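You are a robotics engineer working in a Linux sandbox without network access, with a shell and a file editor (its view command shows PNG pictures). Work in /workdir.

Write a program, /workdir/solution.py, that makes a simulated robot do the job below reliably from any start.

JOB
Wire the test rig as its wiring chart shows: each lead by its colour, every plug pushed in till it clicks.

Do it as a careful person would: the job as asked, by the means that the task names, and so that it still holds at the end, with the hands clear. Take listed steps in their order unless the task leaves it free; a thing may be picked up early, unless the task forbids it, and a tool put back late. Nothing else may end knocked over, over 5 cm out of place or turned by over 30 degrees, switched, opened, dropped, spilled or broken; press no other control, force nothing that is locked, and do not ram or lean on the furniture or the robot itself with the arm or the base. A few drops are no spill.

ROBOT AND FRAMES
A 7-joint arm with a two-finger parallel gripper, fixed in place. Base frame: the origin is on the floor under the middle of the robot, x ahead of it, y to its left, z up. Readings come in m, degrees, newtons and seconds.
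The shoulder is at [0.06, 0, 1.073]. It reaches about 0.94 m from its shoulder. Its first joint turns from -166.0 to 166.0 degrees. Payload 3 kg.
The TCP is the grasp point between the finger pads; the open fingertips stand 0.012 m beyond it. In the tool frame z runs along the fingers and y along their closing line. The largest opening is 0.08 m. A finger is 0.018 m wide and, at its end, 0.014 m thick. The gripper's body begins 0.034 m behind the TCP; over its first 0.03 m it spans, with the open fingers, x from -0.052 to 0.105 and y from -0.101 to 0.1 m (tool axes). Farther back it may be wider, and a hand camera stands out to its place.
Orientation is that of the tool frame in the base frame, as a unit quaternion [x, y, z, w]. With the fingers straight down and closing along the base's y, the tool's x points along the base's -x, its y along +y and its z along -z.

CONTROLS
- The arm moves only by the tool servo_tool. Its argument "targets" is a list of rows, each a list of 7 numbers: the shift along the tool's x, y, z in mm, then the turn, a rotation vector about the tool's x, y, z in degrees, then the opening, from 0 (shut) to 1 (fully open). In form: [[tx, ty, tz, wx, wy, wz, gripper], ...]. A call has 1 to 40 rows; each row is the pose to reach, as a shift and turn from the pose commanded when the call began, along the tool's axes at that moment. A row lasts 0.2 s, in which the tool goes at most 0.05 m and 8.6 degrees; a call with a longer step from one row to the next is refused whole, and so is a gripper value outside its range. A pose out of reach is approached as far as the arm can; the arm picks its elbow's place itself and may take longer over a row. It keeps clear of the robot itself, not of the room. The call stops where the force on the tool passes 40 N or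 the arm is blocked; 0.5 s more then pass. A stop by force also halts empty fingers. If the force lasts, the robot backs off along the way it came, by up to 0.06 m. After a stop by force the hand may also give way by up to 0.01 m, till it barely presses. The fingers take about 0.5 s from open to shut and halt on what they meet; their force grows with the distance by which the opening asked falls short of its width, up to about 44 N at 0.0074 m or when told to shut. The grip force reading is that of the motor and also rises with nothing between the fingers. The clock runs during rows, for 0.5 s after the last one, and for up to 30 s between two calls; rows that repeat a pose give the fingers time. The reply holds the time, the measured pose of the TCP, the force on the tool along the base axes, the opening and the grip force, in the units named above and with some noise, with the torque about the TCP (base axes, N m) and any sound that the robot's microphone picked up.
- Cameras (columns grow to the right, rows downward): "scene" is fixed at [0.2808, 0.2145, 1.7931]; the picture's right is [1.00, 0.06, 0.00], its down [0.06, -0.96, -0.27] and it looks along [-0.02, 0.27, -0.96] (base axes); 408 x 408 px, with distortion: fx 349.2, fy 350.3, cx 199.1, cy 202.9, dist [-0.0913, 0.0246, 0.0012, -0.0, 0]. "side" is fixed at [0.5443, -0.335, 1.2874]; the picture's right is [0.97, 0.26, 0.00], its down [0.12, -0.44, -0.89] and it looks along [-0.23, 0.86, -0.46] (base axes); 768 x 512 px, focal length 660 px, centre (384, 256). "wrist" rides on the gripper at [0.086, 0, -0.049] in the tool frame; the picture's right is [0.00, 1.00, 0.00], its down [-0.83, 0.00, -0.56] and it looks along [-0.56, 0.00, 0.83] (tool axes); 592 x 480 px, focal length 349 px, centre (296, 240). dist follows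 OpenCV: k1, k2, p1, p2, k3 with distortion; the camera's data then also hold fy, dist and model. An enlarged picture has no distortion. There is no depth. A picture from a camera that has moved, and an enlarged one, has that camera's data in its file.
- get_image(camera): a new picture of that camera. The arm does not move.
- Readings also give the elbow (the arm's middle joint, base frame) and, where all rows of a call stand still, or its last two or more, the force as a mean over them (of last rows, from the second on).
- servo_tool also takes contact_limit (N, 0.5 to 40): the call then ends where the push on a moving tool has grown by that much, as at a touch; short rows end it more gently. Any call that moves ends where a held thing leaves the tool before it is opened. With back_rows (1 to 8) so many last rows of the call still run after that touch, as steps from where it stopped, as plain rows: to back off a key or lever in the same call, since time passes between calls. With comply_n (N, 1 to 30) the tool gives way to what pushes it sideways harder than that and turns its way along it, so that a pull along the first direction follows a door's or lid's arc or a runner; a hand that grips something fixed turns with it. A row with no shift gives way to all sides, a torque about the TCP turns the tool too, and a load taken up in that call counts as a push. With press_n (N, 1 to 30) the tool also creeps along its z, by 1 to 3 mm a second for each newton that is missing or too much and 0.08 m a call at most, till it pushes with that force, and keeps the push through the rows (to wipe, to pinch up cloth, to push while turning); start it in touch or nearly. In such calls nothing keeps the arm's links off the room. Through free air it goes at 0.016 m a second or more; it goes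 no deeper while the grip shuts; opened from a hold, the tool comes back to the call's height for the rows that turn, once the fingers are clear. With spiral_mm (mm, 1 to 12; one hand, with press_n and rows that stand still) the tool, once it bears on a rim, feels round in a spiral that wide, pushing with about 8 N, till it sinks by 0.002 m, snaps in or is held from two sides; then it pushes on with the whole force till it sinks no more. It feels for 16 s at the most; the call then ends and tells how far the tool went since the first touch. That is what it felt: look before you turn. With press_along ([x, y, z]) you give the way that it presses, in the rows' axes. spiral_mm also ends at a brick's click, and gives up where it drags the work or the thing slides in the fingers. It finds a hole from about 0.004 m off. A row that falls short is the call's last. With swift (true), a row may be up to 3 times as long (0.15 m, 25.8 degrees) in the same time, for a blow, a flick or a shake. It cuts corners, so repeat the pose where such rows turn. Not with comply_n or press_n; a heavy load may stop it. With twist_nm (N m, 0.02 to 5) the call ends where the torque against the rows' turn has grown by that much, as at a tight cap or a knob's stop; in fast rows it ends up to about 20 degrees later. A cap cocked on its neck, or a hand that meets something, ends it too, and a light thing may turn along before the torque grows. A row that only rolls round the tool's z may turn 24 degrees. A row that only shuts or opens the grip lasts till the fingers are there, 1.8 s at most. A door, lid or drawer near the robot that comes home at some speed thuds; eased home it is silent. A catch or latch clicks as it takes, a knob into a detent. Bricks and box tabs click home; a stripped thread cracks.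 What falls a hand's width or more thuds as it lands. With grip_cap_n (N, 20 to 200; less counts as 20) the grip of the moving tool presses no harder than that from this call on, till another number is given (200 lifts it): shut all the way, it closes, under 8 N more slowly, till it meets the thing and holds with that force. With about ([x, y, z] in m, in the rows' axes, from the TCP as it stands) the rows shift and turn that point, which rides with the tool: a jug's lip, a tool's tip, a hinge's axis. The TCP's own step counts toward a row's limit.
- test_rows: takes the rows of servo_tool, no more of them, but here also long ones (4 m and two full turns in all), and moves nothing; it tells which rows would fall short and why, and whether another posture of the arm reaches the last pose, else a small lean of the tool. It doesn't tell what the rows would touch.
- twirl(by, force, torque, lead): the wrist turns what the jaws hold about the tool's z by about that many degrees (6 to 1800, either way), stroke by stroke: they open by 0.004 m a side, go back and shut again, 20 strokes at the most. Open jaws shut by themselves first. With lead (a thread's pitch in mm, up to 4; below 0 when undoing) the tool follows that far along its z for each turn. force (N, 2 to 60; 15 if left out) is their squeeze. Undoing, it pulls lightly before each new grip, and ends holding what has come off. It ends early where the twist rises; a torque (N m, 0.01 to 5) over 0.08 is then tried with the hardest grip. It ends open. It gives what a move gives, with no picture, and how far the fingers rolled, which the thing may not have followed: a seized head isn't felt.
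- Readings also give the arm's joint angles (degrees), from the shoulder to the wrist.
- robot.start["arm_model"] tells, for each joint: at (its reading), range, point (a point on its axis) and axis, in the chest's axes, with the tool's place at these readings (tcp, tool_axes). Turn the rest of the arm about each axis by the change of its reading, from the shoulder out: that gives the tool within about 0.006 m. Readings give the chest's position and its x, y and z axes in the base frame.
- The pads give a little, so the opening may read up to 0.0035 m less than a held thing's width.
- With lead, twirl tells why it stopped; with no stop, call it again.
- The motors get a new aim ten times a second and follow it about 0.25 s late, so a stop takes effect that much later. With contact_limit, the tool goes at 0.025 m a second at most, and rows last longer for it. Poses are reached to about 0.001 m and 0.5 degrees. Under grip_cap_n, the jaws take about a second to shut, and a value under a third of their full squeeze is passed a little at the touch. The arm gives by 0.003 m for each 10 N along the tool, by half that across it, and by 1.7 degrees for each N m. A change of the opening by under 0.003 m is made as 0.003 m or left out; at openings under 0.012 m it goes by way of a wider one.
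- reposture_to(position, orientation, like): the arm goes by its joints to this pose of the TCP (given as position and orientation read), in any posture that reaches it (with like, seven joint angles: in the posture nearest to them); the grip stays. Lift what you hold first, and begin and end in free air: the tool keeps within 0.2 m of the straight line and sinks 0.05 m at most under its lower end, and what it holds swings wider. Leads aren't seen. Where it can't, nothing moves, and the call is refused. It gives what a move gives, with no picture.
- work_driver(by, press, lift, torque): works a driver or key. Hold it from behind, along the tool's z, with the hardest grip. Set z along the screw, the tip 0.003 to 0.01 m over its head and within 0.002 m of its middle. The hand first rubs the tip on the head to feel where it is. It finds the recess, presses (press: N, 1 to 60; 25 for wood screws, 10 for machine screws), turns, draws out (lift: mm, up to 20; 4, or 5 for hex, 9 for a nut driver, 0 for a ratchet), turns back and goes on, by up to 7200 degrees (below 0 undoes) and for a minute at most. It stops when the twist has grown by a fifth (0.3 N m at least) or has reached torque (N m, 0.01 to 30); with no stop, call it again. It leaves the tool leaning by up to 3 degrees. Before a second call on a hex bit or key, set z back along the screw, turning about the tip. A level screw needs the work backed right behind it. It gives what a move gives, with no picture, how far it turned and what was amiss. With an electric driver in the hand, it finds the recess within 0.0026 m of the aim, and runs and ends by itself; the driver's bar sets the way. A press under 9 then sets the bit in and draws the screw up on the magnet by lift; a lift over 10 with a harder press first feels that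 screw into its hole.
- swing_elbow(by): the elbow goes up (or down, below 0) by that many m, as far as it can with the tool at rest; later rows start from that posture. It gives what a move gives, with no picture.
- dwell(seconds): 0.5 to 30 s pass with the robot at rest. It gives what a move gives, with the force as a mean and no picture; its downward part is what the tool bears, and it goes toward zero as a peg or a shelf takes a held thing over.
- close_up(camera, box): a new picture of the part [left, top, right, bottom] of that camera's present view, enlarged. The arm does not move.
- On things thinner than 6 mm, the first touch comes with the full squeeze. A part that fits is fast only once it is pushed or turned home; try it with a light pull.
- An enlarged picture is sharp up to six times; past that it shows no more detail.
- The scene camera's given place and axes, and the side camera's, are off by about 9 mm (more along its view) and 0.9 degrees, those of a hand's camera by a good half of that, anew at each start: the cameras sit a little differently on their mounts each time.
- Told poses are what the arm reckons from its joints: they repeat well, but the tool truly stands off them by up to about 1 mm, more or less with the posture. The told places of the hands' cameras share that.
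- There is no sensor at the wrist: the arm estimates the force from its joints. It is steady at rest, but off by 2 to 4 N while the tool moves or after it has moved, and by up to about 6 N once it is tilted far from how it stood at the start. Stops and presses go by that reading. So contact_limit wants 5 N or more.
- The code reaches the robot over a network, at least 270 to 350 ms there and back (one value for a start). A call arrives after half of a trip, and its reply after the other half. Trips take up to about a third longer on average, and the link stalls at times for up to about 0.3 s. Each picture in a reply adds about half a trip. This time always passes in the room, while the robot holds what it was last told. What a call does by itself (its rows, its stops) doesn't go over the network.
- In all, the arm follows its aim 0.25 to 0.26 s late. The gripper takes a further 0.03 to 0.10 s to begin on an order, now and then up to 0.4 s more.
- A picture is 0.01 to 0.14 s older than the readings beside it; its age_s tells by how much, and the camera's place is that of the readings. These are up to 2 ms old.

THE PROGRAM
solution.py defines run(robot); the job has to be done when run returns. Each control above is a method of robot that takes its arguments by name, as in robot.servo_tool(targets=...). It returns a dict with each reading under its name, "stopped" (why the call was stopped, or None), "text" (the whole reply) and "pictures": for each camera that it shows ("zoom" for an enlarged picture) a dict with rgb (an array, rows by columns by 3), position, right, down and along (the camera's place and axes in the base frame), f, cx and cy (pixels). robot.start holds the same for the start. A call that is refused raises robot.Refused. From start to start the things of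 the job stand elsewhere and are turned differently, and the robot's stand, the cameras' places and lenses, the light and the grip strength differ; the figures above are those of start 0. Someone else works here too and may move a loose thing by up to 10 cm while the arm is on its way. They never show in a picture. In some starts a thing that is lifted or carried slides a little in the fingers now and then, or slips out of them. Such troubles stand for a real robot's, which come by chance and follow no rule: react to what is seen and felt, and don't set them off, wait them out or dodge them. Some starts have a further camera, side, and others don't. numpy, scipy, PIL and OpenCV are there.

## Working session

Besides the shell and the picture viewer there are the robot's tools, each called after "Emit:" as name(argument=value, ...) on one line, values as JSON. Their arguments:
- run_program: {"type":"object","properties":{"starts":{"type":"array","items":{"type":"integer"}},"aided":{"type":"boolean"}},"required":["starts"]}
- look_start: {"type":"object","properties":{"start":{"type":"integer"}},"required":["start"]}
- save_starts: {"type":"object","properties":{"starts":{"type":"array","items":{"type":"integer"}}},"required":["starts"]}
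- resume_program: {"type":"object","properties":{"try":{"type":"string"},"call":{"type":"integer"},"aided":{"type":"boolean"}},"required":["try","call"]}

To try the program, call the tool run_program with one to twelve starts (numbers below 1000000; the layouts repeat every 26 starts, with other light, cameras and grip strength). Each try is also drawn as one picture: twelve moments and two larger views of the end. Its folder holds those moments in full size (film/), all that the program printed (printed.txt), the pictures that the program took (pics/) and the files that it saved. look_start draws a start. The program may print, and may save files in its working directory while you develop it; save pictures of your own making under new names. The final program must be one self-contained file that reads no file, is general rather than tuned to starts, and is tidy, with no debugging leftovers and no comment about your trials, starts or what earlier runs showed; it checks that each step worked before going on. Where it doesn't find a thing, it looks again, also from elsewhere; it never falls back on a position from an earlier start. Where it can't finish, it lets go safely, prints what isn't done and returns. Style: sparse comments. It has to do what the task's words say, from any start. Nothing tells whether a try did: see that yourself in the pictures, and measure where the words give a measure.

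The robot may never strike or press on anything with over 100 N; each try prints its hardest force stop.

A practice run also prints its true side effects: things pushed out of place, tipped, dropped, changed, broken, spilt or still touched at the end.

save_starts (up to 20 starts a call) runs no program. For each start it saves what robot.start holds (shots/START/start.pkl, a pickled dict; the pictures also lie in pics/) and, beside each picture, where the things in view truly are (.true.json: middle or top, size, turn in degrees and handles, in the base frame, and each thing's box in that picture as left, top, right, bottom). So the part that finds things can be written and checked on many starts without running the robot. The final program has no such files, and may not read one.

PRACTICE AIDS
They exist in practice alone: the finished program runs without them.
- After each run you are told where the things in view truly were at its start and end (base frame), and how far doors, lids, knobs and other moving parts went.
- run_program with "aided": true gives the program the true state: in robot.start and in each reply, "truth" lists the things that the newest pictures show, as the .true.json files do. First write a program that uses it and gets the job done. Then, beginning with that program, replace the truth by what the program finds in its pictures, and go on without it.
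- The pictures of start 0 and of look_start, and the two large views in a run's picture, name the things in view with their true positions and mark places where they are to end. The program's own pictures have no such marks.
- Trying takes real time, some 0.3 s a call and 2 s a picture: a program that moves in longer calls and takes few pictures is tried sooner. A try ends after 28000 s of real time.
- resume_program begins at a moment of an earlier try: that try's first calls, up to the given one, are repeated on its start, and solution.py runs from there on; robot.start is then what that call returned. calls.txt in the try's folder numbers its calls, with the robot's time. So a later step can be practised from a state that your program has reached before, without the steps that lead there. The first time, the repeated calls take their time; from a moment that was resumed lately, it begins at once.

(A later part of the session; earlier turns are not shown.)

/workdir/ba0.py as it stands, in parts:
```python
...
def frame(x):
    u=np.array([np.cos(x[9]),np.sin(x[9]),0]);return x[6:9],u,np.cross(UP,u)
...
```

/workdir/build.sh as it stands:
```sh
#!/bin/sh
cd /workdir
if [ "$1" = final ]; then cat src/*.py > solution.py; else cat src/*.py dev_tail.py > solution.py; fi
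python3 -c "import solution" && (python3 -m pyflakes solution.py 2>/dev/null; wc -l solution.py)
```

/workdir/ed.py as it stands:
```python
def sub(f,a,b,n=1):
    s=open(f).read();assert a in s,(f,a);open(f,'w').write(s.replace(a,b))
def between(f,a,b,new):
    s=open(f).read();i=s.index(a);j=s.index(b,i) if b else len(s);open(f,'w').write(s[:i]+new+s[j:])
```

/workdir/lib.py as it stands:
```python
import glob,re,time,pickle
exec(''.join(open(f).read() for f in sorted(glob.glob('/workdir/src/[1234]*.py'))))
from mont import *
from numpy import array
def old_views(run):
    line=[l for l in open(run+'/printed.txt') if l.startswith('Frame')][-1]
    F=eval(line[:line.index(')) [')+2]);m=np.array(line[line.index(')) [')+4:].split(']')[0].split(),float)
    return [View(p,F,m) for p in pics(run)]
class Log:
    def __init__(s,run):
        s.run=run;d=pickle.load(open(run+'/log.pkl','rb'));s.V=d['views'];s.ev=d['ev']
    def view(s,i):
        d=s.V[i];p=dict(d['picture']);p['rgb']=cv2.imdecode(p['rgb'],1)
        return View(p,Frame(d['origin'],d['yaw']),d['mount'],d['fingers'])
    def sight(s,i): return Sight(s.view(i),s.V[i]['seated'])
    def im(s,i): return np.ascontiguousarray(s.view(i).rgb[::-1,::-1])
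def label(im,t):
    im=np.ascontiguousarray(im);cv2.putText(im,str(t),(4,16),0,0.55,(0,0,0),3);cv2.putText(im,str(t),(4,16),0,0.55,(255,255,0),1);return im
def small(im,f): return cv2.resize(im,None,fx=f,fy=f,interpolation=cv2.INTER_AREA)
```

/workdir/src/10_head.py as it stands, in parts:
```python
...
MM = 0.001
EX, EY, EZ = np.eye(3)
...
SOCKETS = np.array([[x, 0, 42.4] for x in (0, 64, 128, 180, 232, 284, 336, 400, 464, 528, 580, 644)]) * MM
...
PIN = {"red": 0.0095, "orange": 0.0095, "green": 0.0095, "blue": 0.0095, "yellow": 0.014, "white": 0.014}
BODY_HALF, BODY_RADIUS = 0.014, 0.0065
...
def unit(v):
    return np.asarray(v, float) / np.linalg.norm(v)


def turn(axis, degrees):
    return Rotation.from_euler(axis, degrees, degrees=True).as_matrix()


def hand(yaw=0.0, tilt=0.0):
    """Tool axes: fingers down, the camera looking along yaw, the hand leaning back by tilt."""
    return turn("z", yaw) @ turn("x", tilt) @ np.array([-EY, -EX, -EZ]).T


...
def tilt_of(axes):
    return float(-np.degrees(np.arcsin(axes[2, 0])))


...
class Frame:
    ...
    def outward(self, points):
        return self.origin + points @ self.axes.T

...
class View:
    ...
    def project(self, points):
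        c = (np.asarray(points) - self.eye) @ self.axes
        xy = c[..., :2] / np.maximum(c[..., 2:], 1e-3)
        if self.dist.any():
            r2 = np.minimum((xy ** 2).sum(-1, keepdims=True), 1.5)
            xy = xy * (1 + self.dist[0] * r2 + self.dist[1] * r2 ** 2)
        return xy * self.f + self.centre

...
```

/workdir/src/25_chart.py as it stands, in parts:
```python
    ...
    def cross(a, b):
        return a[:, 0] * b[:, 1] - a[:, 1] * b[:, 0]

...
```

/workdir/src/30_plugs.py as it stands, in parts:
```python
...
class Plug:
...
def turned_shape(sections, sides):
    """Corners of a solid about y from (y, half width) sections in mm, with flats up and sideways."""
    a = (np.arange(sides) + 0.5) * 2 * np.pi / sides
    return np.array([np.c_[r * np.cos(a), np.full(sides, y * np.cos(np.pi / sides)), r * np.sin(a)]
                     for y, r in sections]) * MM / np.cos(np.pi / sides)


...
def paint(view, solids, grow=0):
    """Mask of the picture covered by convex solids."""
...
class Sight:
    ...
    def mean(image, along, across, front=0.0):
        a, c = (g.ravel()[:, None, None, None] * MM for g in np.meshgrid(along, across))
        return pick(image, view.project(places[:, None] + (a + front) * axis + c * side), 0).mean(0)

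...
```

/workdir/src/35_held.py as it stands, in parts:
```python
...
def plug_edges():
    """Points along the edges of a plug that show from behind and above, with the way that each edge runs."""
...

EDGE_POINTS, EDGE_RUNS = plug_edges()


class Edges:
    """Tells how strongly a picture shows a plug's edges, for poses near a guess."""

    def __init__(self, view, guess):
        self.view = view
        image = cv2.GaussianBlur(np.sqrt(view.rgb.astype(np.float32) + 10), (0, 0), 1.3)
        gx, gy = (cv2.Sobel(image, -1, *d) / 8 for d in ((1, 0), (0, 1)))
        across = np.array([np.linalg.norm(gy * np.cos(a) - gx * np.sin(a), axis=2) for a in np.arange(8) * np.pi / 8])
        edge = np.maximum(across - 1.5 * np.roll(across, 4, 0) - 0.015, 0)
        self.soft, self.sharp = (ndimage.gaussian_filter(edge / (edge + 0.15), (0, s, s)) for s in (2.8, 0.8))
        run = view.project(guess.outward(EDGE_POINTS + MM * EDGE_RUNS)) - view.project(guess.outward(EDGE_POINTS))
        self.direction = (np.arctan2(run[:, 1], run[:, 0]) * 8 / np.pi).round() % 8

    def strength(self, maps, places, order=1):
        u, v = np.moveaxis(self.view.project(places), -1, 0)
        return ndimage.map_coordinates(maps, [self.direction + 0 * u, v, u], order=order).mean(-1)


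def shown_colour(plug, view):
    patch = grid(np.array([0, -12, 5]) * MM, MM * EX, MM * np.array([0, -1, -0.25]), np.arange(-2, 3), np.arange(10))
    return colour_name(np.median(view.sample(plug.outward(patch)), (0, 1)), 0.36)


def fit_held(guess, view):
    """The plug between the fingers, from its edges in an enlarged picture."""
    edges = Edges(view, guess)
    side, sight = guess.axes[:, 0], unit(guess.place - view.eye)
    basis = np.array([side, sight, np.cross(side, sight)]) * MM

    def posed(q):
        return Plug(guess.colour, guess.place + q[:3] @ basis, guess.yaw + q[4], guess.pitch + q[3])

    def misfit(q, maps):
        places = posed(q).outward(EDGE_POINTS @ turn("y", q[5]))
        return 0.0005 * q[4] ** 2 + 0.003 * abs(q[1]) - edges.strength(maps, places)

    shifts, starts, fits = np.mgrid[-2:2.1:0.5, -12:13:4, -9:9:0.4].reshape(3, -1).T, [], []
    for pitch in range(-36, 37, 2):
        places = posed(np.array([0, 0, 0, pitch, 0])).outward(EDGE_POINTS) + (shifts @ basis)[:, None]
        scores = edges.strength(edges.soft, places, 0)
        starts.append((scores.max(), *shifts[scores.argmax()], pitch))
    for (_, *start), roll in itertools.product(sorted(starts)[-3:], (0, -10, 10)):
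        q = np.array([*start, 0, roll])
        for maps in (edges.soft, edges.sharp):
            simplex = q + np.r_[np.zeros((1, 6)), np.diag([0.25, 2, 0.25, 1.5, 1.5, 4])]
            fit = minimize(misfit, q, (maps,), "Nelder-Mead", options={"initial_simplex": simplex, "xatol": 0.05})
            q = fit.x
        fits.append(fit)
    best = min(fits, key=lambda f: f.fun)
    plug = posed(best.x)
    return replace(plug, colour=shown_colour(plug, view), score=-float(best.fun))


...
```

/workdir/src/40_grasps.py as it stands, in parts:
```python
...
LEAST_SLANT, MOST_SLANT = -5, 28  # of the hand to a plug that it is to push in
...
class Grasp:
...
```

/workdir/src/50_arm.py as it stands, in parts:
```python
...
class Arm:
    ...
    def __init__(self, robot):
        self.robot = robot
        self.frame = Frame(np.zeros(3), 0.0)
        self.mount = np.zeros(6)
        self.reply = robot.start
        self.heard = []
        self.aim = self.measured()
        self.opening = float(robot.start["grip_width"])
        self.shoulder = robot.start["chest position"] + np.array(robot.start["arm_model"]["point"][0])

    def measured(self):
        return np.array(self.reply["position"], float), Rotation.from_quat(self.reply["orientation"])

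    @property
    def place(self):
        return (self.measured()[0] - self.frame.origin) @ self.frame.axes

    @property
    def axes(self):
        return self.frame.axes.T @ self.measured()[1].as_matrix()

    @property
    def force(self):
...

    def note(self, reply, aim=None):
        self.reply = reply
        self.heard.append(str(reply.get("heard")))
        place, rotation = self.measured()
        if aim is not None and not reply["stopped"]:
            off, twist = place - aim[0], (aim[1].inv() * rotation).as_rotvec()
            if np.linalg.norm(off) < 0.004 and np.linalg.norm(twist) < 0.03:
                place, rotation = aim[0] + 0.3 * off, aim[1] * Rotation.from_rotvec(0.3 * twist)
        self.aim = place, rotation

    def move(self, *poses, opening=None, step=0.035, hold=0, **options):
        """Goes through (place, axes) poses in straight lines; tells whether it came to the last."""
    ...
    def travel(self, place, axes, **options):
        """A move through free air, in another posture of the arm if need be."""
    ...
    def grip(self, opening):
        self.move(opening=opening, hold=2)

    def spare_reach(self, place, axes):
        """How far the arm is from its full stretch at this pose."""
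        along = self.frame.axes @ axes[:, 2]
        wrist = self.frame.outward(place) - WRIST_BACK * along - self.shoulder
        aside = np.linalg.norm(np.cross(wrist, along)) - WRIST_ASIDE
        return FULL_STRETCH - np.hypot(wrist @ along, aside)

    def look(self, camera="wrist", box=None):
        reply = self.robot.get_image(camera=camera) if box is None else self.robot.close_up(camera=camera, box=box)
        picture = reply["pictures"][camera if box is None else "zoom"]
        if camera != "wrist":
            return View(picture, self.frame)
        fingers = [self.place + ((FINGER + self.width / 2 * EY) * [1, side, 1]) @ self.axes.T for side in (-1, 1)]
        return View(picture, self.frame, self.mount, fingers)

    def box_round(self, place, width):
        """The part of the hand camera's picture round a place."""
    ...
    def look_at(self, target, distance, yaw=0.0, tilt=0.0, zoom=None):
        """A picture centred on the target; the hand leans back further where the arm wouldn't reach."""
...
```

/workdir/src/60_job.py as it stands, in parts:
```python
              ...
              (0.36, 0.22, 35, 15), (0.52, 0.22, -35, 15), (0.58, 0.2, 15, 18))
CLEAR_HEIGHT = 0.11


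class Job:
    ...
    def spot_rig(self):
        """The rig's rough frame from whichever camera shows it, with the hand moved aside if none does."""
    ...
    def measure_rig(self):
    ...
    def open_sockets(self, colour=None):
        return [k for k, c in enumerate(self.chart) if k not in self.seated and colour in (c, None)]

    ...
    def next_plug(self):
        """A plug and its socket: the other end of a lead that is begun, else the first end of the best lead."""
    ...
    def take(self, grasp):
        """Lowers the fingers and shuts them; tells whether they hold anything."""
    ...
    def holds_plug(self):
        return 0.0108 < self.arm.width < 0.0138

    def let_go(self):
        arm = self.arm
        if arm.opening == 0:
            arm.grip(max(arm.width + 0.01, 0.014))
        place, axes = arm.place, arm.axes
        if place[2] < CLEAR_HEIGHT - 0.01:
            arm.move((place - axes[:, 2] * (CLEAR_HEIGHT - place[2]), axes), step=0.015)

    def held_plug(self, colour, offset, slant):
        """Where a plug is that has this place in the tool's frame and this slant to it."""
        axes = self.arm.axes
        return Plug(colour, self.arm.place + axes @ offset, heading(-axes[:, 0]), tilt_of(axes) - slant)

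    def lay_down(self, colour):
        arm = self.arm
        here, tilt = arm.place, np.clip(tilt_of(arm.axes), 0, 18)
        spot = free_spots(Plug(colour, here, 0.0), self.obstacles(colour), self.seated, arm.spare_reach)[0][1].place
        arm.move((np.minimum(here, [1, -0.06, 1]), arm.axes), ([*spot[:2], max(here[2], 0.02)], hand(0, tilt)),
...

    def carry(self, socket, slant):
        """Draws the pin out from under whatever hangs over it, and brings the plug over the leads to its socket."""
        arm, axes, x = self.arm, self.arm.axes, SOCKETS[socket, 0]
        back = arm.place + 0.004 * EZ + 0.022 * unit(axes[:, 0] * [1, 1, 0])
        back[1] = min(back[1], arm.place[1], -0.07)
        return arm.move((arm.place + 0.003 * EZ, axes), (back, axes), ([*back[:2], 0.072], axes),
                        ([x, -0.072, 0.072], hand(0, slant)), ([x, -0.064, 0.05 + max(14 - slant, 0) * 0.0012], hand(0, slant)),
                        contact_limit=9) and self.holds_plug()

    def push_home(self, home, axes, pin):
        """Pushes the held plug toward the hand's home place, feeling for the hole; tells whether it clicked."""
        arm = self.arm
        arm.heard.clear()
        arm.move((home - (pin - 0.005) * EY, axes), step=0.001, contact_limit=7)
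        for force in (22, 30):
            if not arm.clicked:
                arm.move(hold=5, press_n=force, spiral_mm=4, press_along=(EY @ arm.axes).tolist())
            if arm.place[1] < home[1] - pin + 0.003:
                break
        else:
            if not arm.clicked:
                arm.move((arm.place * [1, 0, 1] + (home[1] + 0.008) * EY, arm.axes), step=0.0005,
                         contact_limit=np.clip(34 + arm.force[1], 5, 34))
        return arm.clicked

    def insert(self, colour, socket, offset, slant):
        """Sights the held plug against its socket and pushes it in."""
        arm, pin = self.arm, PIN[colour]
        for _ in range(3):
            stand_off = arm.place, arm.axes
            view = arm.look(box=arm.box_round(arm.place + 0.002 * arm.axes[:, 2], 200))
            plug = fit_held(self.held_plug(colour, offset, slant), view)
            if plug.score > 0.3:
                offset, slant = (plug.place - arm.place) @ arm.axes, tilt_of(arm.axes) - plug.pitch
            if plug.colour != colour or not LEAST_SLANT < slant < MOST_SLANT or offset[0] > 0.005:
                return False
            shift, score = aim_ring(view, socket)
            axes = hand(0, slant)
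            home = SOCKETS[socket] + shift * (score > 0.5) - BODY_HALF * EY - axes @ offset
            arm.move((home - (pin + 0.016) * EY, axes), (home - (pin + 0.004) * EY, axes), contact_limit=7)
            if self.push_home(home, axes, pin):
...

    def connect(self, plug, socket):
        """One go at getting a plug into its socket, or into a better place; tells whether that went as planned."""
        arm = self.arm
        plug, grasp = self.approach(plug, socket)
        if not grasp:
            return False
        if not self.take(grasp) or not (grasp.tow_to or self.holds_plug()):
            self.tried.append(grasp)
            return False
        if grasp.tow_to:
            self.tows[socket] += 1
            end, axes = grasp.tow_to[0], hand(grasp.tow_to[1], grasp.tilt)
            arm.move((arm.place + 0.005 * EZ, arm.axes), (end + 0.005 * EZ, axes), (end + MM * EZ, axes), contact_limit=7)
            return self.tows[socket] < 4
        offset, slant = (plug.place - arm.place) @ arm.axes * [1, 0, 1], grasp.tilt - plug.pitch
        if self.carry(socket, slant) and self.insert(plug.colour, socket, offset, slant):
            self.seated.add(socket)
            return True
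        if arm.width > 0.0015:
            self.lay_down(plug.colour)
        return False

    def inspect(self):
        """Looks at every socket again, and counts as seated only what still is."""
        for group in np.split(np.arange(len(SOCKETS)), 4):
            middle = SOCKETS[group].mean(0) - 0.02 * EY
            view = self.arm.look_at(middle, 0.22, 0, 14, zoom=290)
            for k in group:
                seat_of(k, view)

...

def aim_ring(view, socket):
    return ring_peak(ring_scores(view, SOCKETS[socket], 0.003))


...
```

```bash
cd /workdir && python3 - <<'EOF'
from ed import *
H='src/35_held.py'
between(H,"class Edges",'def shown_colour','''class Edges:
    """Tells how strongly a picture shows the edges of a plug that is in or before a socket."""

    def __init__(self, view, socket):
        self.view = view
        image = cv2.GaussianBlur(np.sqrt(view.rgb.astype(np.float32) + 10), (0, 0), 1.3)
        gx, gy = (cv2.Sobel(image, -1, *d) / 8 for d in ((1, 0), (0, 1)))
        across = np.array([np.linalg.norm(gy * np.cos(a) - gx * np.sin(a), axis=2) for a in np.arange(8) * np.pi / 8])
        edge = np.maximum(across - 1.5 * np.roll(across, 4, 0) - 0.015, 0)
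        edge = edge / (edge + 0.15) * np.where(paint(view, turned_shape([(0, 9.6)], 16) + SOCKETS[socket]), 0.5, 1)
        self.soft, self.sharp = (ndimage.gaussian_filter(edge, (0, blur, blur)) for blur in (2.8, 0.8))

    def strength(self, maps, plug, roll, shifts=np.zeros((1, 3))):
        places, onward = (plug.outward(p @ turn("y", roll)) for p in (EDGE_POINTS, EDGE_POINTS + MM * EDGE_RUNS))
        run = self.view.project(onward) - self.view.project(places)
        direction = (np.arctan2(run[:, 1], run[:, 0]) * 8 / np.pi).round() % 8
        u, v = np.moveaxis(self.view.project(places + shifts[:, None]), -1, 0)
        return ndimage.map_coordinates(maps, [direction + 0 * u, v, u], order=int(len(shifts) == 1)).mean(1)


''')
between(H,"def fit_held",None,'''def fit_held(guess, view, socket):
    """The plug between the fingers, from its edges in an enlarged picture."""
    edges = Edges(view, socket)
    side, sight = guess.axes[:, 0], unit(guess.place - view.eye)
    basis = np.array([side, sight, np.cross(side, sight)]) * MM

    def posed(q):
        return Plug(guess.colour, guess.place + q[:3] @ basis, guess.yaw + q[3], guess.pitch + q[4])

    def misfit(q, maps):
        unlikely = 0.0005 * q[3] ** 2 + 0.003 * abs(q[1]) + 0.001 * abs(q[4])
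        return unlikely - edges.strength(maps, posed(q), q[5])[0]

    shifts, starts, fits = np.mgrid[-1.5:1.6:0.5, -10:11:5, -9:9:0.4].reshape(3, -1).T, [], []
    for pitch, roll in itertools.product(np.arange(-30, 31, 2.5), ROLLS):
        scores = edges.strength(edges.soft, replace(guess, pitch=guess.pitch + pitch), roll, shifts @ basis)
        starts.append((scores.max(), *shifts[scores.argmax()], 0, pitch, roll))
    for _, *q in sorted(starts)[-6:]:
        for maps in (edges.soft, edges.sharp):
            simplex = q + np.r_[np.zeros((1, 6)), np.diag([0.25, 2, 0.25, 1.5, 1.5, 4])]
            fit = minimize(misfit, q, (maps,), "Nelder-Mead", options={"initial_simplex": simplex, "xatol": 0.05})
            q = fit.x
        fits.append(fit)
    best = min(fits, key=lambda f: f.fun)
    plug = posed(best.x)
    return replace(plug, colour=shown_colour(plug, view), score=-float(best.fun))


def seat_of(socket, view):
    """The plug that stands in a socket, as far out as the picture shows it."""
    edges, home = Edges(view, socket), Plug("", SOCKETS[socket] - BODY_HALF * EY, 0.0)
    shifts = np.mgrid[-2:2.1:0.25, -12:3:0.25, 0:1].reshape(3, -1).T * MM
    scores = np.max([edges.strength(edges.sharp, home, roll, shifts) for roll in ROLLS], 0)
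    plug = replace(home, place=home.place + shifts[scores.argmax()], score=float(scores.max()))
    return replace(plug, colour=shown_colour(plug, view))


''')
sub(H,"EDGE_POINTS, EDGE_RUNS = plug_edges()\n","EDGE_POINTS, EDGE_RUNS = plug_edges()\nROLLS = (-18, -9, 0, 9, 18)\n")

A='src/50_arm.py'
between(A,"    @property\n    def clicked","    def note(",'''    def has_heard(self, *sounds):
        """Whether one of these sounds came since that was last asked."""
        found = self.sounds.intersection(sounds)
        self.sounds -= found
        return bool(found)

    def listen(self, reply):
        self.sounds.update(s for s in ("snap", "click", "pop") if s in str(reply.get("heard")))

''')
sub(A,'        self.heard.append(str(reply.get("heard")))\n','        self.listen(reply)\n')
sub(A,"self.heard = []","self.sounds = set()")
sub(A,'''        picture = reply["pictures"][camera''','''        self.listen(reply)
        picture = reply["pictures"][camera''')
sub(A,'''        self.move(opening=opening, hold=2)
''','''        self.move(opening=opening, hold=2)
        self.aim = self.measured()

    def nudge(self, shift, **options):
        """Shifts the pose commanded, so that a push that is on stays on."""
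        place, rotation = self.aim
        self.move(((place - self.frame.origin) @ self.frame.axes + shift, self.frame.axes.T @ rotation.as_matrix()),
                  **options)

    def press(self, direction, force, **options):
        self.move(hold=6, press_n=force, press_along=(direction @ self.axes).tolist(), **options)
        self.aim = self.measured()
''')

J='src/60_job.py'
between(J,"    def carry(","    def connect(",'''    def carry(self, socket, slant):
        """Draws the pin out from under whatever hangs over it, and brings the plug over the leads to its socket."""
        arm, axes = self.arm, self.arm.axes
        back = arm.place + 0.004 * EZ + 0.022 * unit(axes[:, 0] * [1, 1, 0])
        back[1] = min(back[1], arm.place[1], -0.07)
        over = [SOCKETS[socket, 0], -0.072, CARRY_HEIGHT], hand(0, slant)
        return arm.move((arm.place + 0.003 * EZ, axes), (back, axes), ([*back[:2], CARRY_HEIGHT], axes),
                        over, stand_off(socket, slant), contact_limit=9) and self.holds_plug()

    def push_home(self, home, pin):
        """Pushes ever harder till the plug clicks; a pin that stands on the rim first feels for its hole."""
        arm = self.arm

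        def entered():
            return arm.place[1] > home[1] - pin + 0.0018

        if not entered():
            arm.press(EY, 12, spiral_mm=4)
        for force in (14, 20, 26, 30, None):
            if arm.has_heard("snap", "click"):
                return True
            if not entered() and force != 14:
                break
            if force:
                arm.press(EY, force)
            else:
                arm.nudge(0.001 * EY, step=0.0003, hold=3)
        return arm.has_heard("snap", "click")

    def draw_out(self, socket):
        arm = self.arm
        arm.nudge(-0.026 * EY, step=0.002)
        return arm.move(stand_off(socket, tilt_of(arm.axes)), step=0.01) and self.holds_plug()

    def insert(self, socket, offset, slant):
        """Sights the held plug against its socket and pushes it in."""
        arm, colour = self.arm, self.chart[socket]
        pin = PIN[colour]
        for _ in range(3):
            view = arm.look(box=arm.box_round(arm.place + 0.002 * arm.axes[:, 2], 200))
            plug = fit_held(self.held_plug(colour, offset, slant), view, socket)
            if plug.score > 0.3:
                offset, slant = (plug.place - arm.place) @ arm.axes, tilt_of(arm.axes) - plug.pitch
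            if plug.colour != colour or not LEAST_SLANT < slant < MOST_SLANT or offset[0] > 0.0045:
                return False
            shift, score = aim_ring(view, socket)
            axes = hand(0, slant)
            home = SOCKETS[socket] + shift * (score > 0.5) - BODY_HALF * EY - axes @ offset
            arm.has_heard("snap", "click")
            if arm.move((home - (pin + 0.016) * EY, axes), (home - (pin + 0.004) * EY, axes), contact_limit=7):
                arm.move((home - (pin - 0.005) * EY, axes), step=0.001, contact_limit=11)
                if self.push_home(home, pin):
                    return True
            if not self.draw_out(socket):
                return False
        return False

''')
sub(J,"self.insert(plug.colour, socket, offset, slant)","self.insert(socket, offset, slant)")
sub(J,"CLEAR_HEIGHT = 0.11\n",'''CLEAR_HEIGHT, CARRY_HEIGHT = 0.11, 0.072


def stand_off(socket, tilt):
    """The hand's pose before a socket, with the socket in sight just over the held plug."""
    return [SOCKETS[socket, 0], -0.064, np.interp(tilt, [-5, 12, 28], [0.068, 0.0485, 0.04])], hand(0, tilt)
''')
between(J,"    def inspect(","def aim_ring",'''    def reseat(self, socket, plug):
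        """Takes a plug that stands loose in its socket and pushes it home."""
        arm, axes = self.arm, hand(0, 16)
        grasp = Grasp(plug.place - 0.003 * EY - 0.006 * axes[:, 2], 0, 16, 0.026, 0)
        if arm.travel([*grasp.place[:2], CLEAR_HEIGHT], axes) and self.take(grasp) and self.holds_plug():
            offset = (plug.place - arm.place) @ axes
            if self.draw_out(socket) and self.insert(socket, offset, grasp.tilt):
                self.seated.add(socket)
            elif self.holds_plug():
                self.lay_down(plug.colour)
        self.let_go()

    def inspect(self):
        """Looks at the sockets, counts as seated only what still is, and pushes home what stands loose."""
        for group in np.split(np.arange(len(SOCKETS)), 4):
            middle, seen, home = SOCKETS[group].mean(0) - 0.02 * EY, {}, set()
            for yaw, tilt in ((0, 14), (18, 6), (-18, 20)):
                view = self.arm.look_at(middle, 0.22, yaw, tilt, zoom=290)
                for k in group.tolist():
                    plug = seat_of(k, view)
                    if plug.colour == self.chart[k] and plug.score > 0.27:
                        seen.setdefault(k, plug)
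                        if plug.place[1] > -BODY_HALF - 0.0028:
                            home.add(k)
                gone = self.seated.intersection(group) - home
                if not gone:
                    break
            self.seated -= gone
            for k in seen.keys() - self.seated:
                self.reseat(k, seen[k])

    def wire(self):
        self.arm.frame = self.spot_rig()
        self.measure_rig()
        while self.open_sockets():
            plug, socket = self.next_plug()
            if plug and not self.connect(plug, socket):
                self.failures[plug.colour] += 1
            self.let_go()
            if self.arm.has_heard("pop") or not plug or not self.open_sockets():
                self.inspect()


''')
EOF
./build.sh
cat > t5.py <<'EOF'
from lib import *
import sys
ims=[]
for r in sorted(glob.glob(f'runs/009_*'))[2:]:
    L=Log(r);o=[]
    for j,(n,c,a,res) in enumerate(L.ev):
        if n=='seat_of':
            p=seat_of(a[0],L.view(a[1][1]));o.append((p.colour[0],round(p.place[1]*1000+14,1).item(),round(p.score,2)))
        if n!='fit_held': continue
        g=Plug(**a[0][1]);p0=Plug(**res[1]);i=a[1][1]
        if p0.score<0.52:
            v=L.view(i);t=time.time();p=fit_held(g,v,np.abs(SOCKETS[:,0]-g.place[0]).argmin())
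            print(r[5:],i,g.colour,p.colour,((p.place-g.place)*1000).round(1),round(p.pitch-g.pitch,1),round(p0.score,2),round(p.score,2),round(time.time()-t,1))
    print(o)
EOF
python3 t5.py; cat runs/009_*/trace.txt | grep "^   " | sed 's/.* w [0-9.]* //; s/row [0-9]*/row/' | sort | uniq -c
```

```text
1340 solution.py
009_start21 18 red red [-0.5  1.2 -0.9] -0.4 0.39 0.46 2.3
009_start21 59 orange orange [-0.3  3.6 -2.1] 1.7 0.5 0.45 2.3
009_start21 83 yellow yellow [-1.4  0.2  0.7] 1.4 0.39 0.54 2.2
009_start21 98 blue blue [-0.2  0.8 -0.5] -0.7 0.39 0.47 2.2
[('b', -1.0, 0.45), ('y', -1.0, 0.51), ('b', 1.0, 0.47), ('y', -0.8, 0.46), ('w', -0.5, 0.44), ('g', -0.5, 0.5), ('o', 0.8, 0.48), ('w', -0.5, 0.45), ('g', 0.2, 0.44), ('o', 0.5, 0.42), ('r', 0.2, 0.47), ('r', 1.2, 0.46)]
009_start36 15 green green [ 0.1  3.4 -0.2] 0.8 0.5 0.43 2.3
009_start36 31 red red [ 0.4  0.1 -0.2] 0.4 0.38 0.52 2.2
009_start36 47 orange orange [ 0.1  0.6 -1.3] 0.3 0.39 0.46 2.3
009_start36 87 yellow yellow [ 0.   0.5 -1.1] -1.3 0.43 0.57 2.2
[('b', 0.5, 0.48), ('y', -0.2, 0.54), ('b', 0.5, 0.53), ('y', 0.5, 0.57), ('w', 0.2, 0.48), ('g', 0.2, 0.55), ('o', 0.8, 0.5), ('w', -0.2, 0.49), ('g', 0.5, 0.47), ('o', 0.0, 0.46), ('r', -0.5, 0.48), ('r', -0.5, 0.49)]
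    708  
      9  stopped in row: it sank and bears again, or is h
     11  stopped in row: the force on the tool changed b
      9  stopped in row: the force on the tool changed by
      3 snap 
     44 snap stopped in row: it sank and bears again, or is h
      1 snap stopped in row: the force on the tool changed b
      1 thud 
```

```bash
cd /workdir && ls && wc -l src/*.py && cat build.sh && cat dev_tail.py
```

```text
ba0.py
ba1.py
ba2.py
base.py
build.sh
dev_tail.py
ed.py
ends.py
held.py
lib.py
mont.py
pics
resume.py
runs
shots
show.py
solution.py
src
start0
t2.py
t3.py
t4.py
t5.py
t_plug.py
t_rig.py
t_rig2.py
tr.sh
trace.txt
v
y0.pkl
y1.pkl
  134 src/10_head.py
  113 src/20_rig.py
   48 src/25_chart.py
  252 src/30_plugs.py
   79 src/35_held.py
  167 src/40_grasps.py
  140 src/50_arm.py
  322 src/60_job.py
 1255 total
#!/bin/sh
cd /workdir
if [ "$1" = final ]; then cat src/*.py > solution.py; else cat src/*.py dev_tail.py > solution.py; fi
python3 -c "import solution" && (python3 -m pyflakes solution.py 2>/dev/null; wc -l solution.py)


import pickle as _pk, sys as _sys, time as _time, traceback as _tb
_run = run
_ev = []
_txt = open('trace.txt', 'w')
def _p(*a):
    print(*a, file=_txt, flush=True)
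class _Rec:
    def __init__(s, robot):
        s.r = robot; s.start = robot.start; s.Refused = robot.Refused; s.n = 0
    def __getattr__(s, name):
        def call(**kw):
            s.n += 1
            try:
                s.last = getattr(s.r, name)(**kw); return s.last
            except s.Refused as e:
                _p('REFUSED', name, e); raise
        return call
def _short(x):
    if isinstance(x, Plug): return f'<{x.colour} {(x.place*1000).round(1).tolist()} yaw {x.yaw:.1f} pitch {x.pitch:.1f} s {x.score:.2f}>'
    if isinstance(x, Grasp): return f'<G {(x.place*1000).round(1).tolist()} yaw {x.yaw:.0f} tilt {x.tilt} open {x.opening*1000:.0f} {"TOW "+_short(x.tow_to) if x.tow_to else ""} cost {x.cost:.2f}>'
    if isinstance(x, (tuple, list)): return '(' + ', '.join(_short(i) for i in x) + ')'
    if isinstance(x, dict): return '{}'
    if isinstance(x, np.ndarray): return str((x*1000).round(1).tolist()) if x.size < 7 else f'arr{x.shape}'
    if isinstance(x, Sight): return f'v{x.view._id}'
    if isinstance(x, View): return f'v{getattr(x,"_id",None)}'
    if isinstance(x, float): return f'{x:.4g}'
    if isinstance(x, (Job, Arm)) or callable(x): return ''
    return str(x)
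def _plain(x):
    if isinstance(x, (Plug, Grasp)): return (type(x).__name__, dict(vars(x)))
    if isinstance(x, Sight): return ('view', x.view._id)
    if isinstance(x, View): return ('view', getattr(x, '_id', None))
    if isinstance(x, (tuple, list, set)): return [_plain(i) for i in x]
    if isinstance(x, (Job, Arm, dict)) or callable(x): return None
    return x
_views = []
_fails = []
def _wrap(owner, name):
    f = owner[name] if isinstance(owner, dict) else getattr(owner, name)
    def g(*a, **k):
        n = _rec.n
        r = f(*a, **k)
        _p(f'[{n}-{_rec.n}] {name}', _short(a), '->', _short(r)); _ev.append((name, n, _plain(a), _plain(r)))
        if name == 'connect' and not r: _fails.append(f'{a[1].colour[0]}{a[2]}@{n}')
        return r
    if isinstance(owner, dict): owner[name] = g
    else: setattr(owner, name, g)
for _n in ('place_plug', 'plan_grasp', 'lies_still', 'fit_held', 'aim_ring', 'seat_of', 'plan_pull'):
    if _n in globals(): _wrap(globals(), _n)
for _n in list(vars(Job)):
    if _n[0] != '_' and _n not in ('open_sockets', 'let_go', 'spot_rig', 'obstacles', 'holds_plug', 'held_plug'): _wrap(Job, _n)
_look = Arm.look
def _look2(self, camera='wrist', box=None):
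    v = _look(self, camera, box); v._id = len(_views)
    pic = dict(v.picture); pic['rgb'] = cv2.imencode('.png', v.rgb)[1]
    _views.append(dict(picture=pic, origin=self.frame.origin, yaw=self.frame.yaw, mount=self.mount * (camera == 'wrist'), fingers=v.fingers,
                       place=self.place, axes=self.axes, width=self.width, call=_rec.n, box=box, seated=set(_job.seated), truth=_rec.last.get('truth')))
    return v
Arm.look = _look2
_note = Arm.note
def _note2(self, reply, *a, **k):
    _note(self, reply, *a, **k)
    f = _sys._getframe(1)
    while f.f_code.co_name in ('move', 'travel', 'grip'): f = f.f_back
    if f.f_code.co_name != 'look_at' or reply['stopped'] or reply.get('heard'):
        extra = [l for l in reply['text'].split('\n') if l.split(':')[0] not in reply and not l.startswith('truth')]
        _p(f'   {_rec.n} t{reply["time"]:.0f} {f.f_code.co_name}', (self.place*1000).round(1).tolist(), 'F', self.force.round(1).tolist(), 'w', round(self.width*1000, 1), reply.get('heard') or '', (reply['stopped'] or '')[:50], *[e[:300] for e in extra])
Arm.note = _note2
_init = Job.__init__
def _init2(self, robot):
    global _job
    _job = self; _init(self, robot)
Job.__init__ = _init2
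def run(robot):
    global _rec
    _rec = _Rec(robot); t = _time.time()
    try:
        _run(_rec)
    except Exception:
        print(_tb.format_exc()[-700:])
    finally:
        print('seated', len(_job.seated), 'tows', dict(_job.tows), 'fails', *_fails, 'cpu', round(_time.process_time()), 'real', round(_time.time() - t))
        _pk.dump(dict(views=_views, ev=_ev), open('log.pkl', 'wb'))
```

```bash
cd /workdir && cat src/60_job.py
```

```text
# ---------------------------------------------------------------- the job

RING_VIEWS = ((0.09, 0.22, 35, 15), (0.13, 0.2, -15, 18), (0.30, 0.2, 0, -10),
              (0.36, 0.22, 35, 15), (0.52, 0.22, -35, 15), (0.58, 0.2, 15, 18))
CLEAR_HEIGHT, CARRY_HEIGHT = 0.11, 0.072


def stand_off(socket, tilt):
    """The hand's pose before a socket, with the socket in sight just over the held plug."""
    return [SOCKETS[socket, 0], -0.064, np.interp(tilt, [-5, 12, 28], [0.068, 0.0485, 0.04])], hand(0, tilt)


class Job:
    def __init__(self, robot):
        self.arm = Arm(robot)
        self.chart = None
        self.seated = set()
        self.failures = Counter()
        self.tows = Counter()
        self.tried = []
        self.lying = {}

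    def spot_rig(self):
        """The rig's rough frame from whichever camera shows it, with the hand moved aside if none does."""
        arm = self.arm
        place, axes = arm.place, arm.axes
        cameras = [c for c in ("scene", "wrist", "side") if c in arm.robot.start["pictures"]]
        for swing in (0, 25, -25, 50, -50):
            if swing:
                arm.travel(arm.shoulder + turn("z", swing) @ (place - arm.shoulder) + 0.08 * EZ, turn("z", swing) @ axes)
            for camera in cameras[:None if swing else 2]:
                view = arm.look(camera) if swing else View(arm.robot.start["pictures"][camera], arm.frame)
                pose = find_rig(view)
                if pose is not None:
                    frame = arm.frame.then(pose)
                    x, y, z = (arm.shoulder - frame.origin) @ frame.axes
                    if -0.3 < x < 0.95 and -0.9 < y < -0.35 and 0.15 < z < 0.5:
                        return frame
        raise Unfinished("the rig wasn't found")

    def measure_rig(self):
        arm = self.arm
        for distance, yaw in ((0.5, 0), (0.56, 10), (0.6, -10)):
            pose = find_rig(arm.look_at([RIG_MIDDLE, 0, 0.042], distance, yaw, 3))
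            if pose is not None:
                arm.frame = arm.frame.then(pose)
                break
        else:
            raise Unfinished("the hand's camera doesn't show the rig")
        self.chart = self.chart or self.study_chart()
        for further in (0, 0.02, 0.04):
            views = [arm.look_at([x, 0, 0.042], distance + further, yaw, tilt) for x, distance, yaw, tilt in RING_VIEWS]
            sightings = [(view.picture, find_rings(view, 0.02)) for view in views]
            if sum(len(rings) >= 2 for _, rings in sightings) >= 4:
                frame, mount, miss = adjust(sightings, arm.frame)
                if miss < 0.8:
                    arm.frame, arm.mount = frame, mount
                    return
        raise Unfinished("the sockets weren't found")

    def study_chart(self):
        for aside, height, tilt in ((0, 0.36, 28), (0.08, 0.38, 26), (-0.08, 0.38, 26), (0, 0.44, 18), (0, 0.33, 34)):
            self.arm.travel([RIG_MIDDLE + aside, -0.06, height], hand(0, tilt))
            chart = read_chart(self.arm.look())
            if chart:
                return chart
        raise Unfinished("the chart can't be read")

    def open_sockets(self, colour=None):
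        return [k for k, c in enumerate(self.chart) if k not in self.seated and colour in (c, None)]

    def survey(self, colours):
        """The loose plugs of these leads. Notes where each lead lies."""
        wanted = {c: len(self.open_sockets(c)) for c in colours}
        row = SOCKETS[[c in colours for c in self.chart], 0]
        low, high, middle = row[0], row[-1], (row[0] + row[-1]) / 2
        stops = [(middle, 0, -12)] if high - low < 0.3 else [(high - 0.11, 0, -12), (low + 0.12, 0, -12)]
        stops += [(middle + 0.08, 20, -22), (middle - 0.08, -20, 4), (high + 0.08, 0, -20), (low - 0.06, 20, -20)]
        plugs, self.lying = [], dict.fromkeys(PIN, np.zeros((0, 3)))
        for x, yaw, tilt in stops:
            sight = Sight(self.arm.look_at([x, -0.09, 0], 0.35, yaw, tilt), self.seated)
            places = table_places(sight.view)
            for colour, lead in sight.maps.items():
                self.lying[colour] = np.r_[self.lying[colour], places[ndimage.binary_erosion(lead > 0.5)][::3]]
            seen, plugs = plugs + find_plugs(sight, colours), []
            for plug in sorted(seen, key=lambda p: -p.score):
                same = [p for p in plugs if p.colour == plug.colour]
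                if len(same) < wanted[plug.colour] and all(np.linalg.norm(p.place - plug.place) > 0.011 for p in plugs):
                    plugs.append(plug)
            if sum(p.score > 0.65 for p in plugs) == sum(wanted.values()):
                break
        return plugs

    def next_plug(self):
        """A plug and its socket: the other end of a lead that is begun, else the first end of the best lead."""
        left = Counter(self.chart[k] for k in self.open_sockets())
        rank = {c: (self.failures[c] // 3, count) for c, count in left.items()}
        colours = [c for c in left if rank[c] == min(rank.values())]
        if self.failures[colours[0]] >= 9:
            raise Unfinished("some plugs couldn't be found, taken or pushed home")
        plugs = self.survey(colours)
        if not plugs:
            self.failures.update(3 * colours)
            return None, None
        colour = first_lead(plugs, self.lying, self.chart)
        ends = sorted((p for p in plugs if p.colour == colour), key=lambda p: p.outward(-0.09 * EY)[0])
        sockets = self.open_sockets(colour)
        if len(ends) == 1:
            return ends[0], min(sockets, key=lambda k: abs(SOCKETS[k, 0] - ends[0].place[0]))

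        def cost(i):
            plug, other = ends[i], ends[1 - i]
            way = np.abs(plug.place - SOCKETS[sockets[i]]) @ [8, 4, 0]
            failed = sum(np.linalg.norm(g.place - plug.place) < 0.02 for g in self.tried)
            return way + failed + hindrance(other, [sockets[i]]) - plain_grasp_fits(plug, self.seated) - 2 * plug.score

        i = min((0, 1), key=cost)
        return ends[i], sockets[i]

    def obstacles(self, colour):
        """Points of all that hangs from the rig, and of the other leads on the table."""
        points = [np.zeros((0, 3))]
        for other in set(self.chart):
            sockets = [k for k in self.seated if self.chart[k] == other]
            if sockets:
                points.append(hanging(sockets))
            if len(sockets) < 2 and other != colour:
                points.append(self.lying[other])
        return np.concatenate(points)

    def plan(self, plug, socket, sights):
        planner = Planner(plug, sights, self.seated, self.arm.spare_reach, self.tried)
        direct, toll = planner.direct(socket), 0.7 + self.tows[socket]
        tow = planner.tow(self.obstacles(plug.colour)) if not direct or direct.cost > toll + 0.3 else None
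        return tow if tow and (not direct or toll + 0.7 * tow.cost < direct.cost) else direct

    def approach(self, plug, socket):
        """Looks at the plug from close by and goes over it. Gives the plug as it lies, and a grasp if there is one."""
        arm, sights = self.arm, []
        for side in (-1, 1):
            target = np.minimum(plug.outward(-0.01 * EY), [1, -0.05, 1]) + side * 0.055 * plug.axes[:, 0]
            sights.append(Sight(arm.look_at(np.minimum(target, [1, -0.03, 1]), 0.19, 0, -12), self.seated))
        plug = place_plug(plug, sights)
        grasp = plug and self.plan(plug, socket, sights)
        if not grasp or not arm.travel([*grasp.place[:2], CLEAR_HEIGHT], grasp.axes):
            return plug, None
        sights.append(Sight(arm.look(), self.seated))
        if not lies_still(plug, sights[-1]):
            return None, None
        plug = refine_plug(plug, sights)
        return plug, self.plan(plug, socket, sights)

    def take(self, grasp):
        """Lowers the fingers and shuts them; tells whether they hold anything."""
        arm, axes = self.arm, grasp.axes
        if not arm.move((grasp.place - 0.06 * axes[:, 2], axes), opening=grasp.opening, hold=2):
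            return False
        arm.move((grasp.place - 0.03 * axes[:, 2], axes), step=0.012)
        arm.move((grasp.place - 0.008 * axes[:, 2], axes), contact_limit=6)
        if not arm.reply["stopped"]:
            arm.move((grasp.place, axes), step=0.002, contact_limit=6)
        if arm.place[2] > grasp.place[2] + 0.0035:
            return False
        arm.grip(0)
        return arm.width > 0.0015

    def holds_plug(self):
        return 0.0108 < self.arm.width < 0.0138

    def let_go(self):
        arm = self.arm
        if arm.opening == 0:
            arm.grip(max(arm.width + 0.01, 0.014))
        place, axes = arm.place, arm.axes
        if place[2] < CLEAR_HEIGHT - 0.01:
            arm.move((place - axes[:, 2] * (CLEAR_HEIGHT - place[2]), axes), step=0.015)

    def held_plug(self, colour, offset, slant):
        """Where a plug is that has this place in the tool's frame and this slant to it."""
        axes = self.arm.axes
        return Plug(colour, self.arm.place + axes @ offset, heading(-axes[:, 0]), tilt_of(axes) - slant)

    def lay_down(self, colour):
        arm = self.arm
        here, tilt = arm.place, np.clip(tilt_of(arm.axes), 0, 18)
        spot = free_spots(Plug(colour, here, 0.0), self.obstacles(colour), self.seated, arm.spare_reach)[0][1].place
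        arm.move((np.minimum(here, [1, -0.06, 1]), arm.axes), ([*spot[:2], max(here[2], 0.02)], hand(0, tilt)),
                 ([*spot[:2], 0.018], hand(0, tilt)), contact_limit=6)

    def carry(self, socket, slant):
        """Draws the pin out from under whatever hangs over it, and brings the plug over the leads to its socket."""
        arm, axes = self.arm, self.arm.axes
        back = arm.place + 0.004 * EZ + 0.022 * unit(axes[:, 0] * [1, 1, 0])
        back[1] = min(back[1], arm.place[1], -0.07)
        over = [SOCKETS[socket, 0], -0.072, CARRY_HEIGHT], hand(0, slant)
        return arm.move((arm.place + 0.003 * EZ, axes), (back, axes), ([*back[:2], CARRY_HEIGHT], axes),
                        over, stand_off(socket, slant), contact_limit=9) and self.holds_plug()

    def push_home(self, home, pin):
        """Pushes ever harder till the plug clicks; a pin that stands on the rim first feels for its hole."""
        arm = self.arm

        def entered():
            return arm.place[1] > home[1] - pin + 0.0018

        if not entered():
            arm.press(EY, 12, spiral_mm=4)
        for force in (14, 20, 26, 30, None):
            if arm.has_heard("snap", "click"):
                return True
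            if not entered() and force != 14:
                break
            if force:
                arm.press(EY, force)
            else:
                arm.nudge(0.001 * EY, step=0.0003, hold=3)
        return arm.has_heard("snap", "click")

    def draw_out(self, socket):
        arm = self.arm
        arm.nudge(-0.026 * EY, step=0.002)
        return arm.move(stand_off(socket, tilt_of(arm.axes)), step=0.01) and self.holds_plug()

    def insert(self, socket, offset, slant):
        """Sights the held plug against its socket and pushes it in."""
        arm, colour = self.arm, self.chart[socket]
        pin = PIN[colour]
        for _ in range(3):
            view = arm.look(box=arm.box_round(arm.place + 0.002 * arm.axes[:, 2], 200))
            plug = fit_held(self.held_plug(colour, offset, slant), view, socket)
            if plug.score > 0.3:
                offset, slant = (plug.place - arm.place) @ arm.axes, tilt_of(arm.axes) - plug.pitch
            if plug.colour != colour or not LEAST_SLANT < slant < MOST_SLANT or offset[0] > 0.0045:
                return False
            shift, score = aim_ring(view, socket)
            axes = hand(0, slant)
            home = SOCKETS[socket] + shift * (score > 0.5) - BODY_HALF * EY - axes @ offset
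            arm.has_heard("snap", "click")
            if arm.move((home - (pin + 0.016) * EY, axes), (home - (pin + 0.004) * EY, axes), contact_limit=7):
                arm.move((home - (pin - 0.005) * EY, axes), step=0.001, contact_limit=11)
                if self.push_home(home, pin):
                    return True
            if not self.draw_out(socket):
                return False
        return False

    def connect(self, plug, socket):
        """One go at getting a plug into its socket, or into a better place; tells whether that went as planned."""
        arm = self.arm
        plug, grasp = self.approach(plug, socket)
        if not grasp:
            return False
        if not self.take(grasp) or not (grasp.tow_to or self.holds_plug()):
            self.tried.append(grasp)
            return False
        if grasp.tow_to:
            self.tows[socket] += 1
            end, axes = grasp.tow_to[0], hand(grasp.tow_to[1], grasp.tilt)
            arm.move((arm.place + 0.005 * EZ, arm.axes), (end + 0.005 * EZ, axes), (end + MM * EZ, axes), contact_limit=7)
            return self.tows[socket] < 4
        offset, slant = (plug.place - arm.place) @ arm.axes * [1, 0, 1], grasp.tilt - plug.pitch
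        if self.carry(socket, slant) and self.insert(socket, offset, slant):
            self.seated.add(socket)
            return True
        if arm.width > 0.0015:
            self.lay_down(plug.colour)
        return False

    def reseat(self, socket, plug):
        """Takes a plug that stands loose in its socket and pushes it home."""
        arm, axes = self.arm, hand(0, 16)
        grasp = Grasp(plug.place - 0.003 * EY - 0.006 * axes[:, 2], 0, 16, 0.026, 0)
        if arm.travel([*grasp.place[:2], CLEAR_HEIGHT], axes) and self.take(grasp) and self.holds_plug():
            offset = (plug.place - arm.place) @ axes
            if self.draw_out(socket) and self.insert(socket, offset, grasp.tilt):
                self.seated.add(socket)
            elif self.holds_plug():
                self.lay_down(plug.colour)
        self.let_go()

    def inspect(self):
        """Looks at the sockets, counts as seated only what still is, and pushes home what stands loose."""
        for group in np.split(np.arange(len(SOCKETS)), 4):
            middle, seen, home = SOCKETS[group].mean(0) - 0.02 * EY, {}, set()
            for yaw, tilt in ((0, 14), (18, 6), (-18, 20)):
                view = self.arm.look_at(middle, 0.22, yaw, tilt, zoom=290)
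                for k in group.tolist():
                    plug = seat_of(k, view)
                    if plug.colour == self.chart[k] and plug.score > 0.27:
                        seen.setdefault(k, plug)
                        if plug.place[1] > -BODY_HALF - 0.0028:
                            home.add(k)
                gone = self.seated.intersection(group) - home
                if not gone:
                    break
            self.seated -= gone
            for k in seen.keys() - self.seated:
                self.reseat(k, seen[k])

    def wire(self):
        self.arm.frame = self.spot_rig()
        self.measure_rig()
        while self.open_sockets():
            plug, socket = self.next_plug()
            if plug and not self.connect(plug, socket):
                self.failures[plug.colour] += 1
            self.let_go()
            if self.arm.has_heard("pop") or not plug or not self.open_sockets():
                self.inspect()


def aim_ring(view, socket):
    return ring_peak(ring_scores(view, SOCKETS[socket], 0.003))


def run(robot):
    job = Job(robot)
    try:
        job.wire()
    except Unfinished as reason:
        print("Not done:", reason)
    job.arm.look_at([RIG_MIDDLE, -0.05, 0.02], 0.44, 0, -5)
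```

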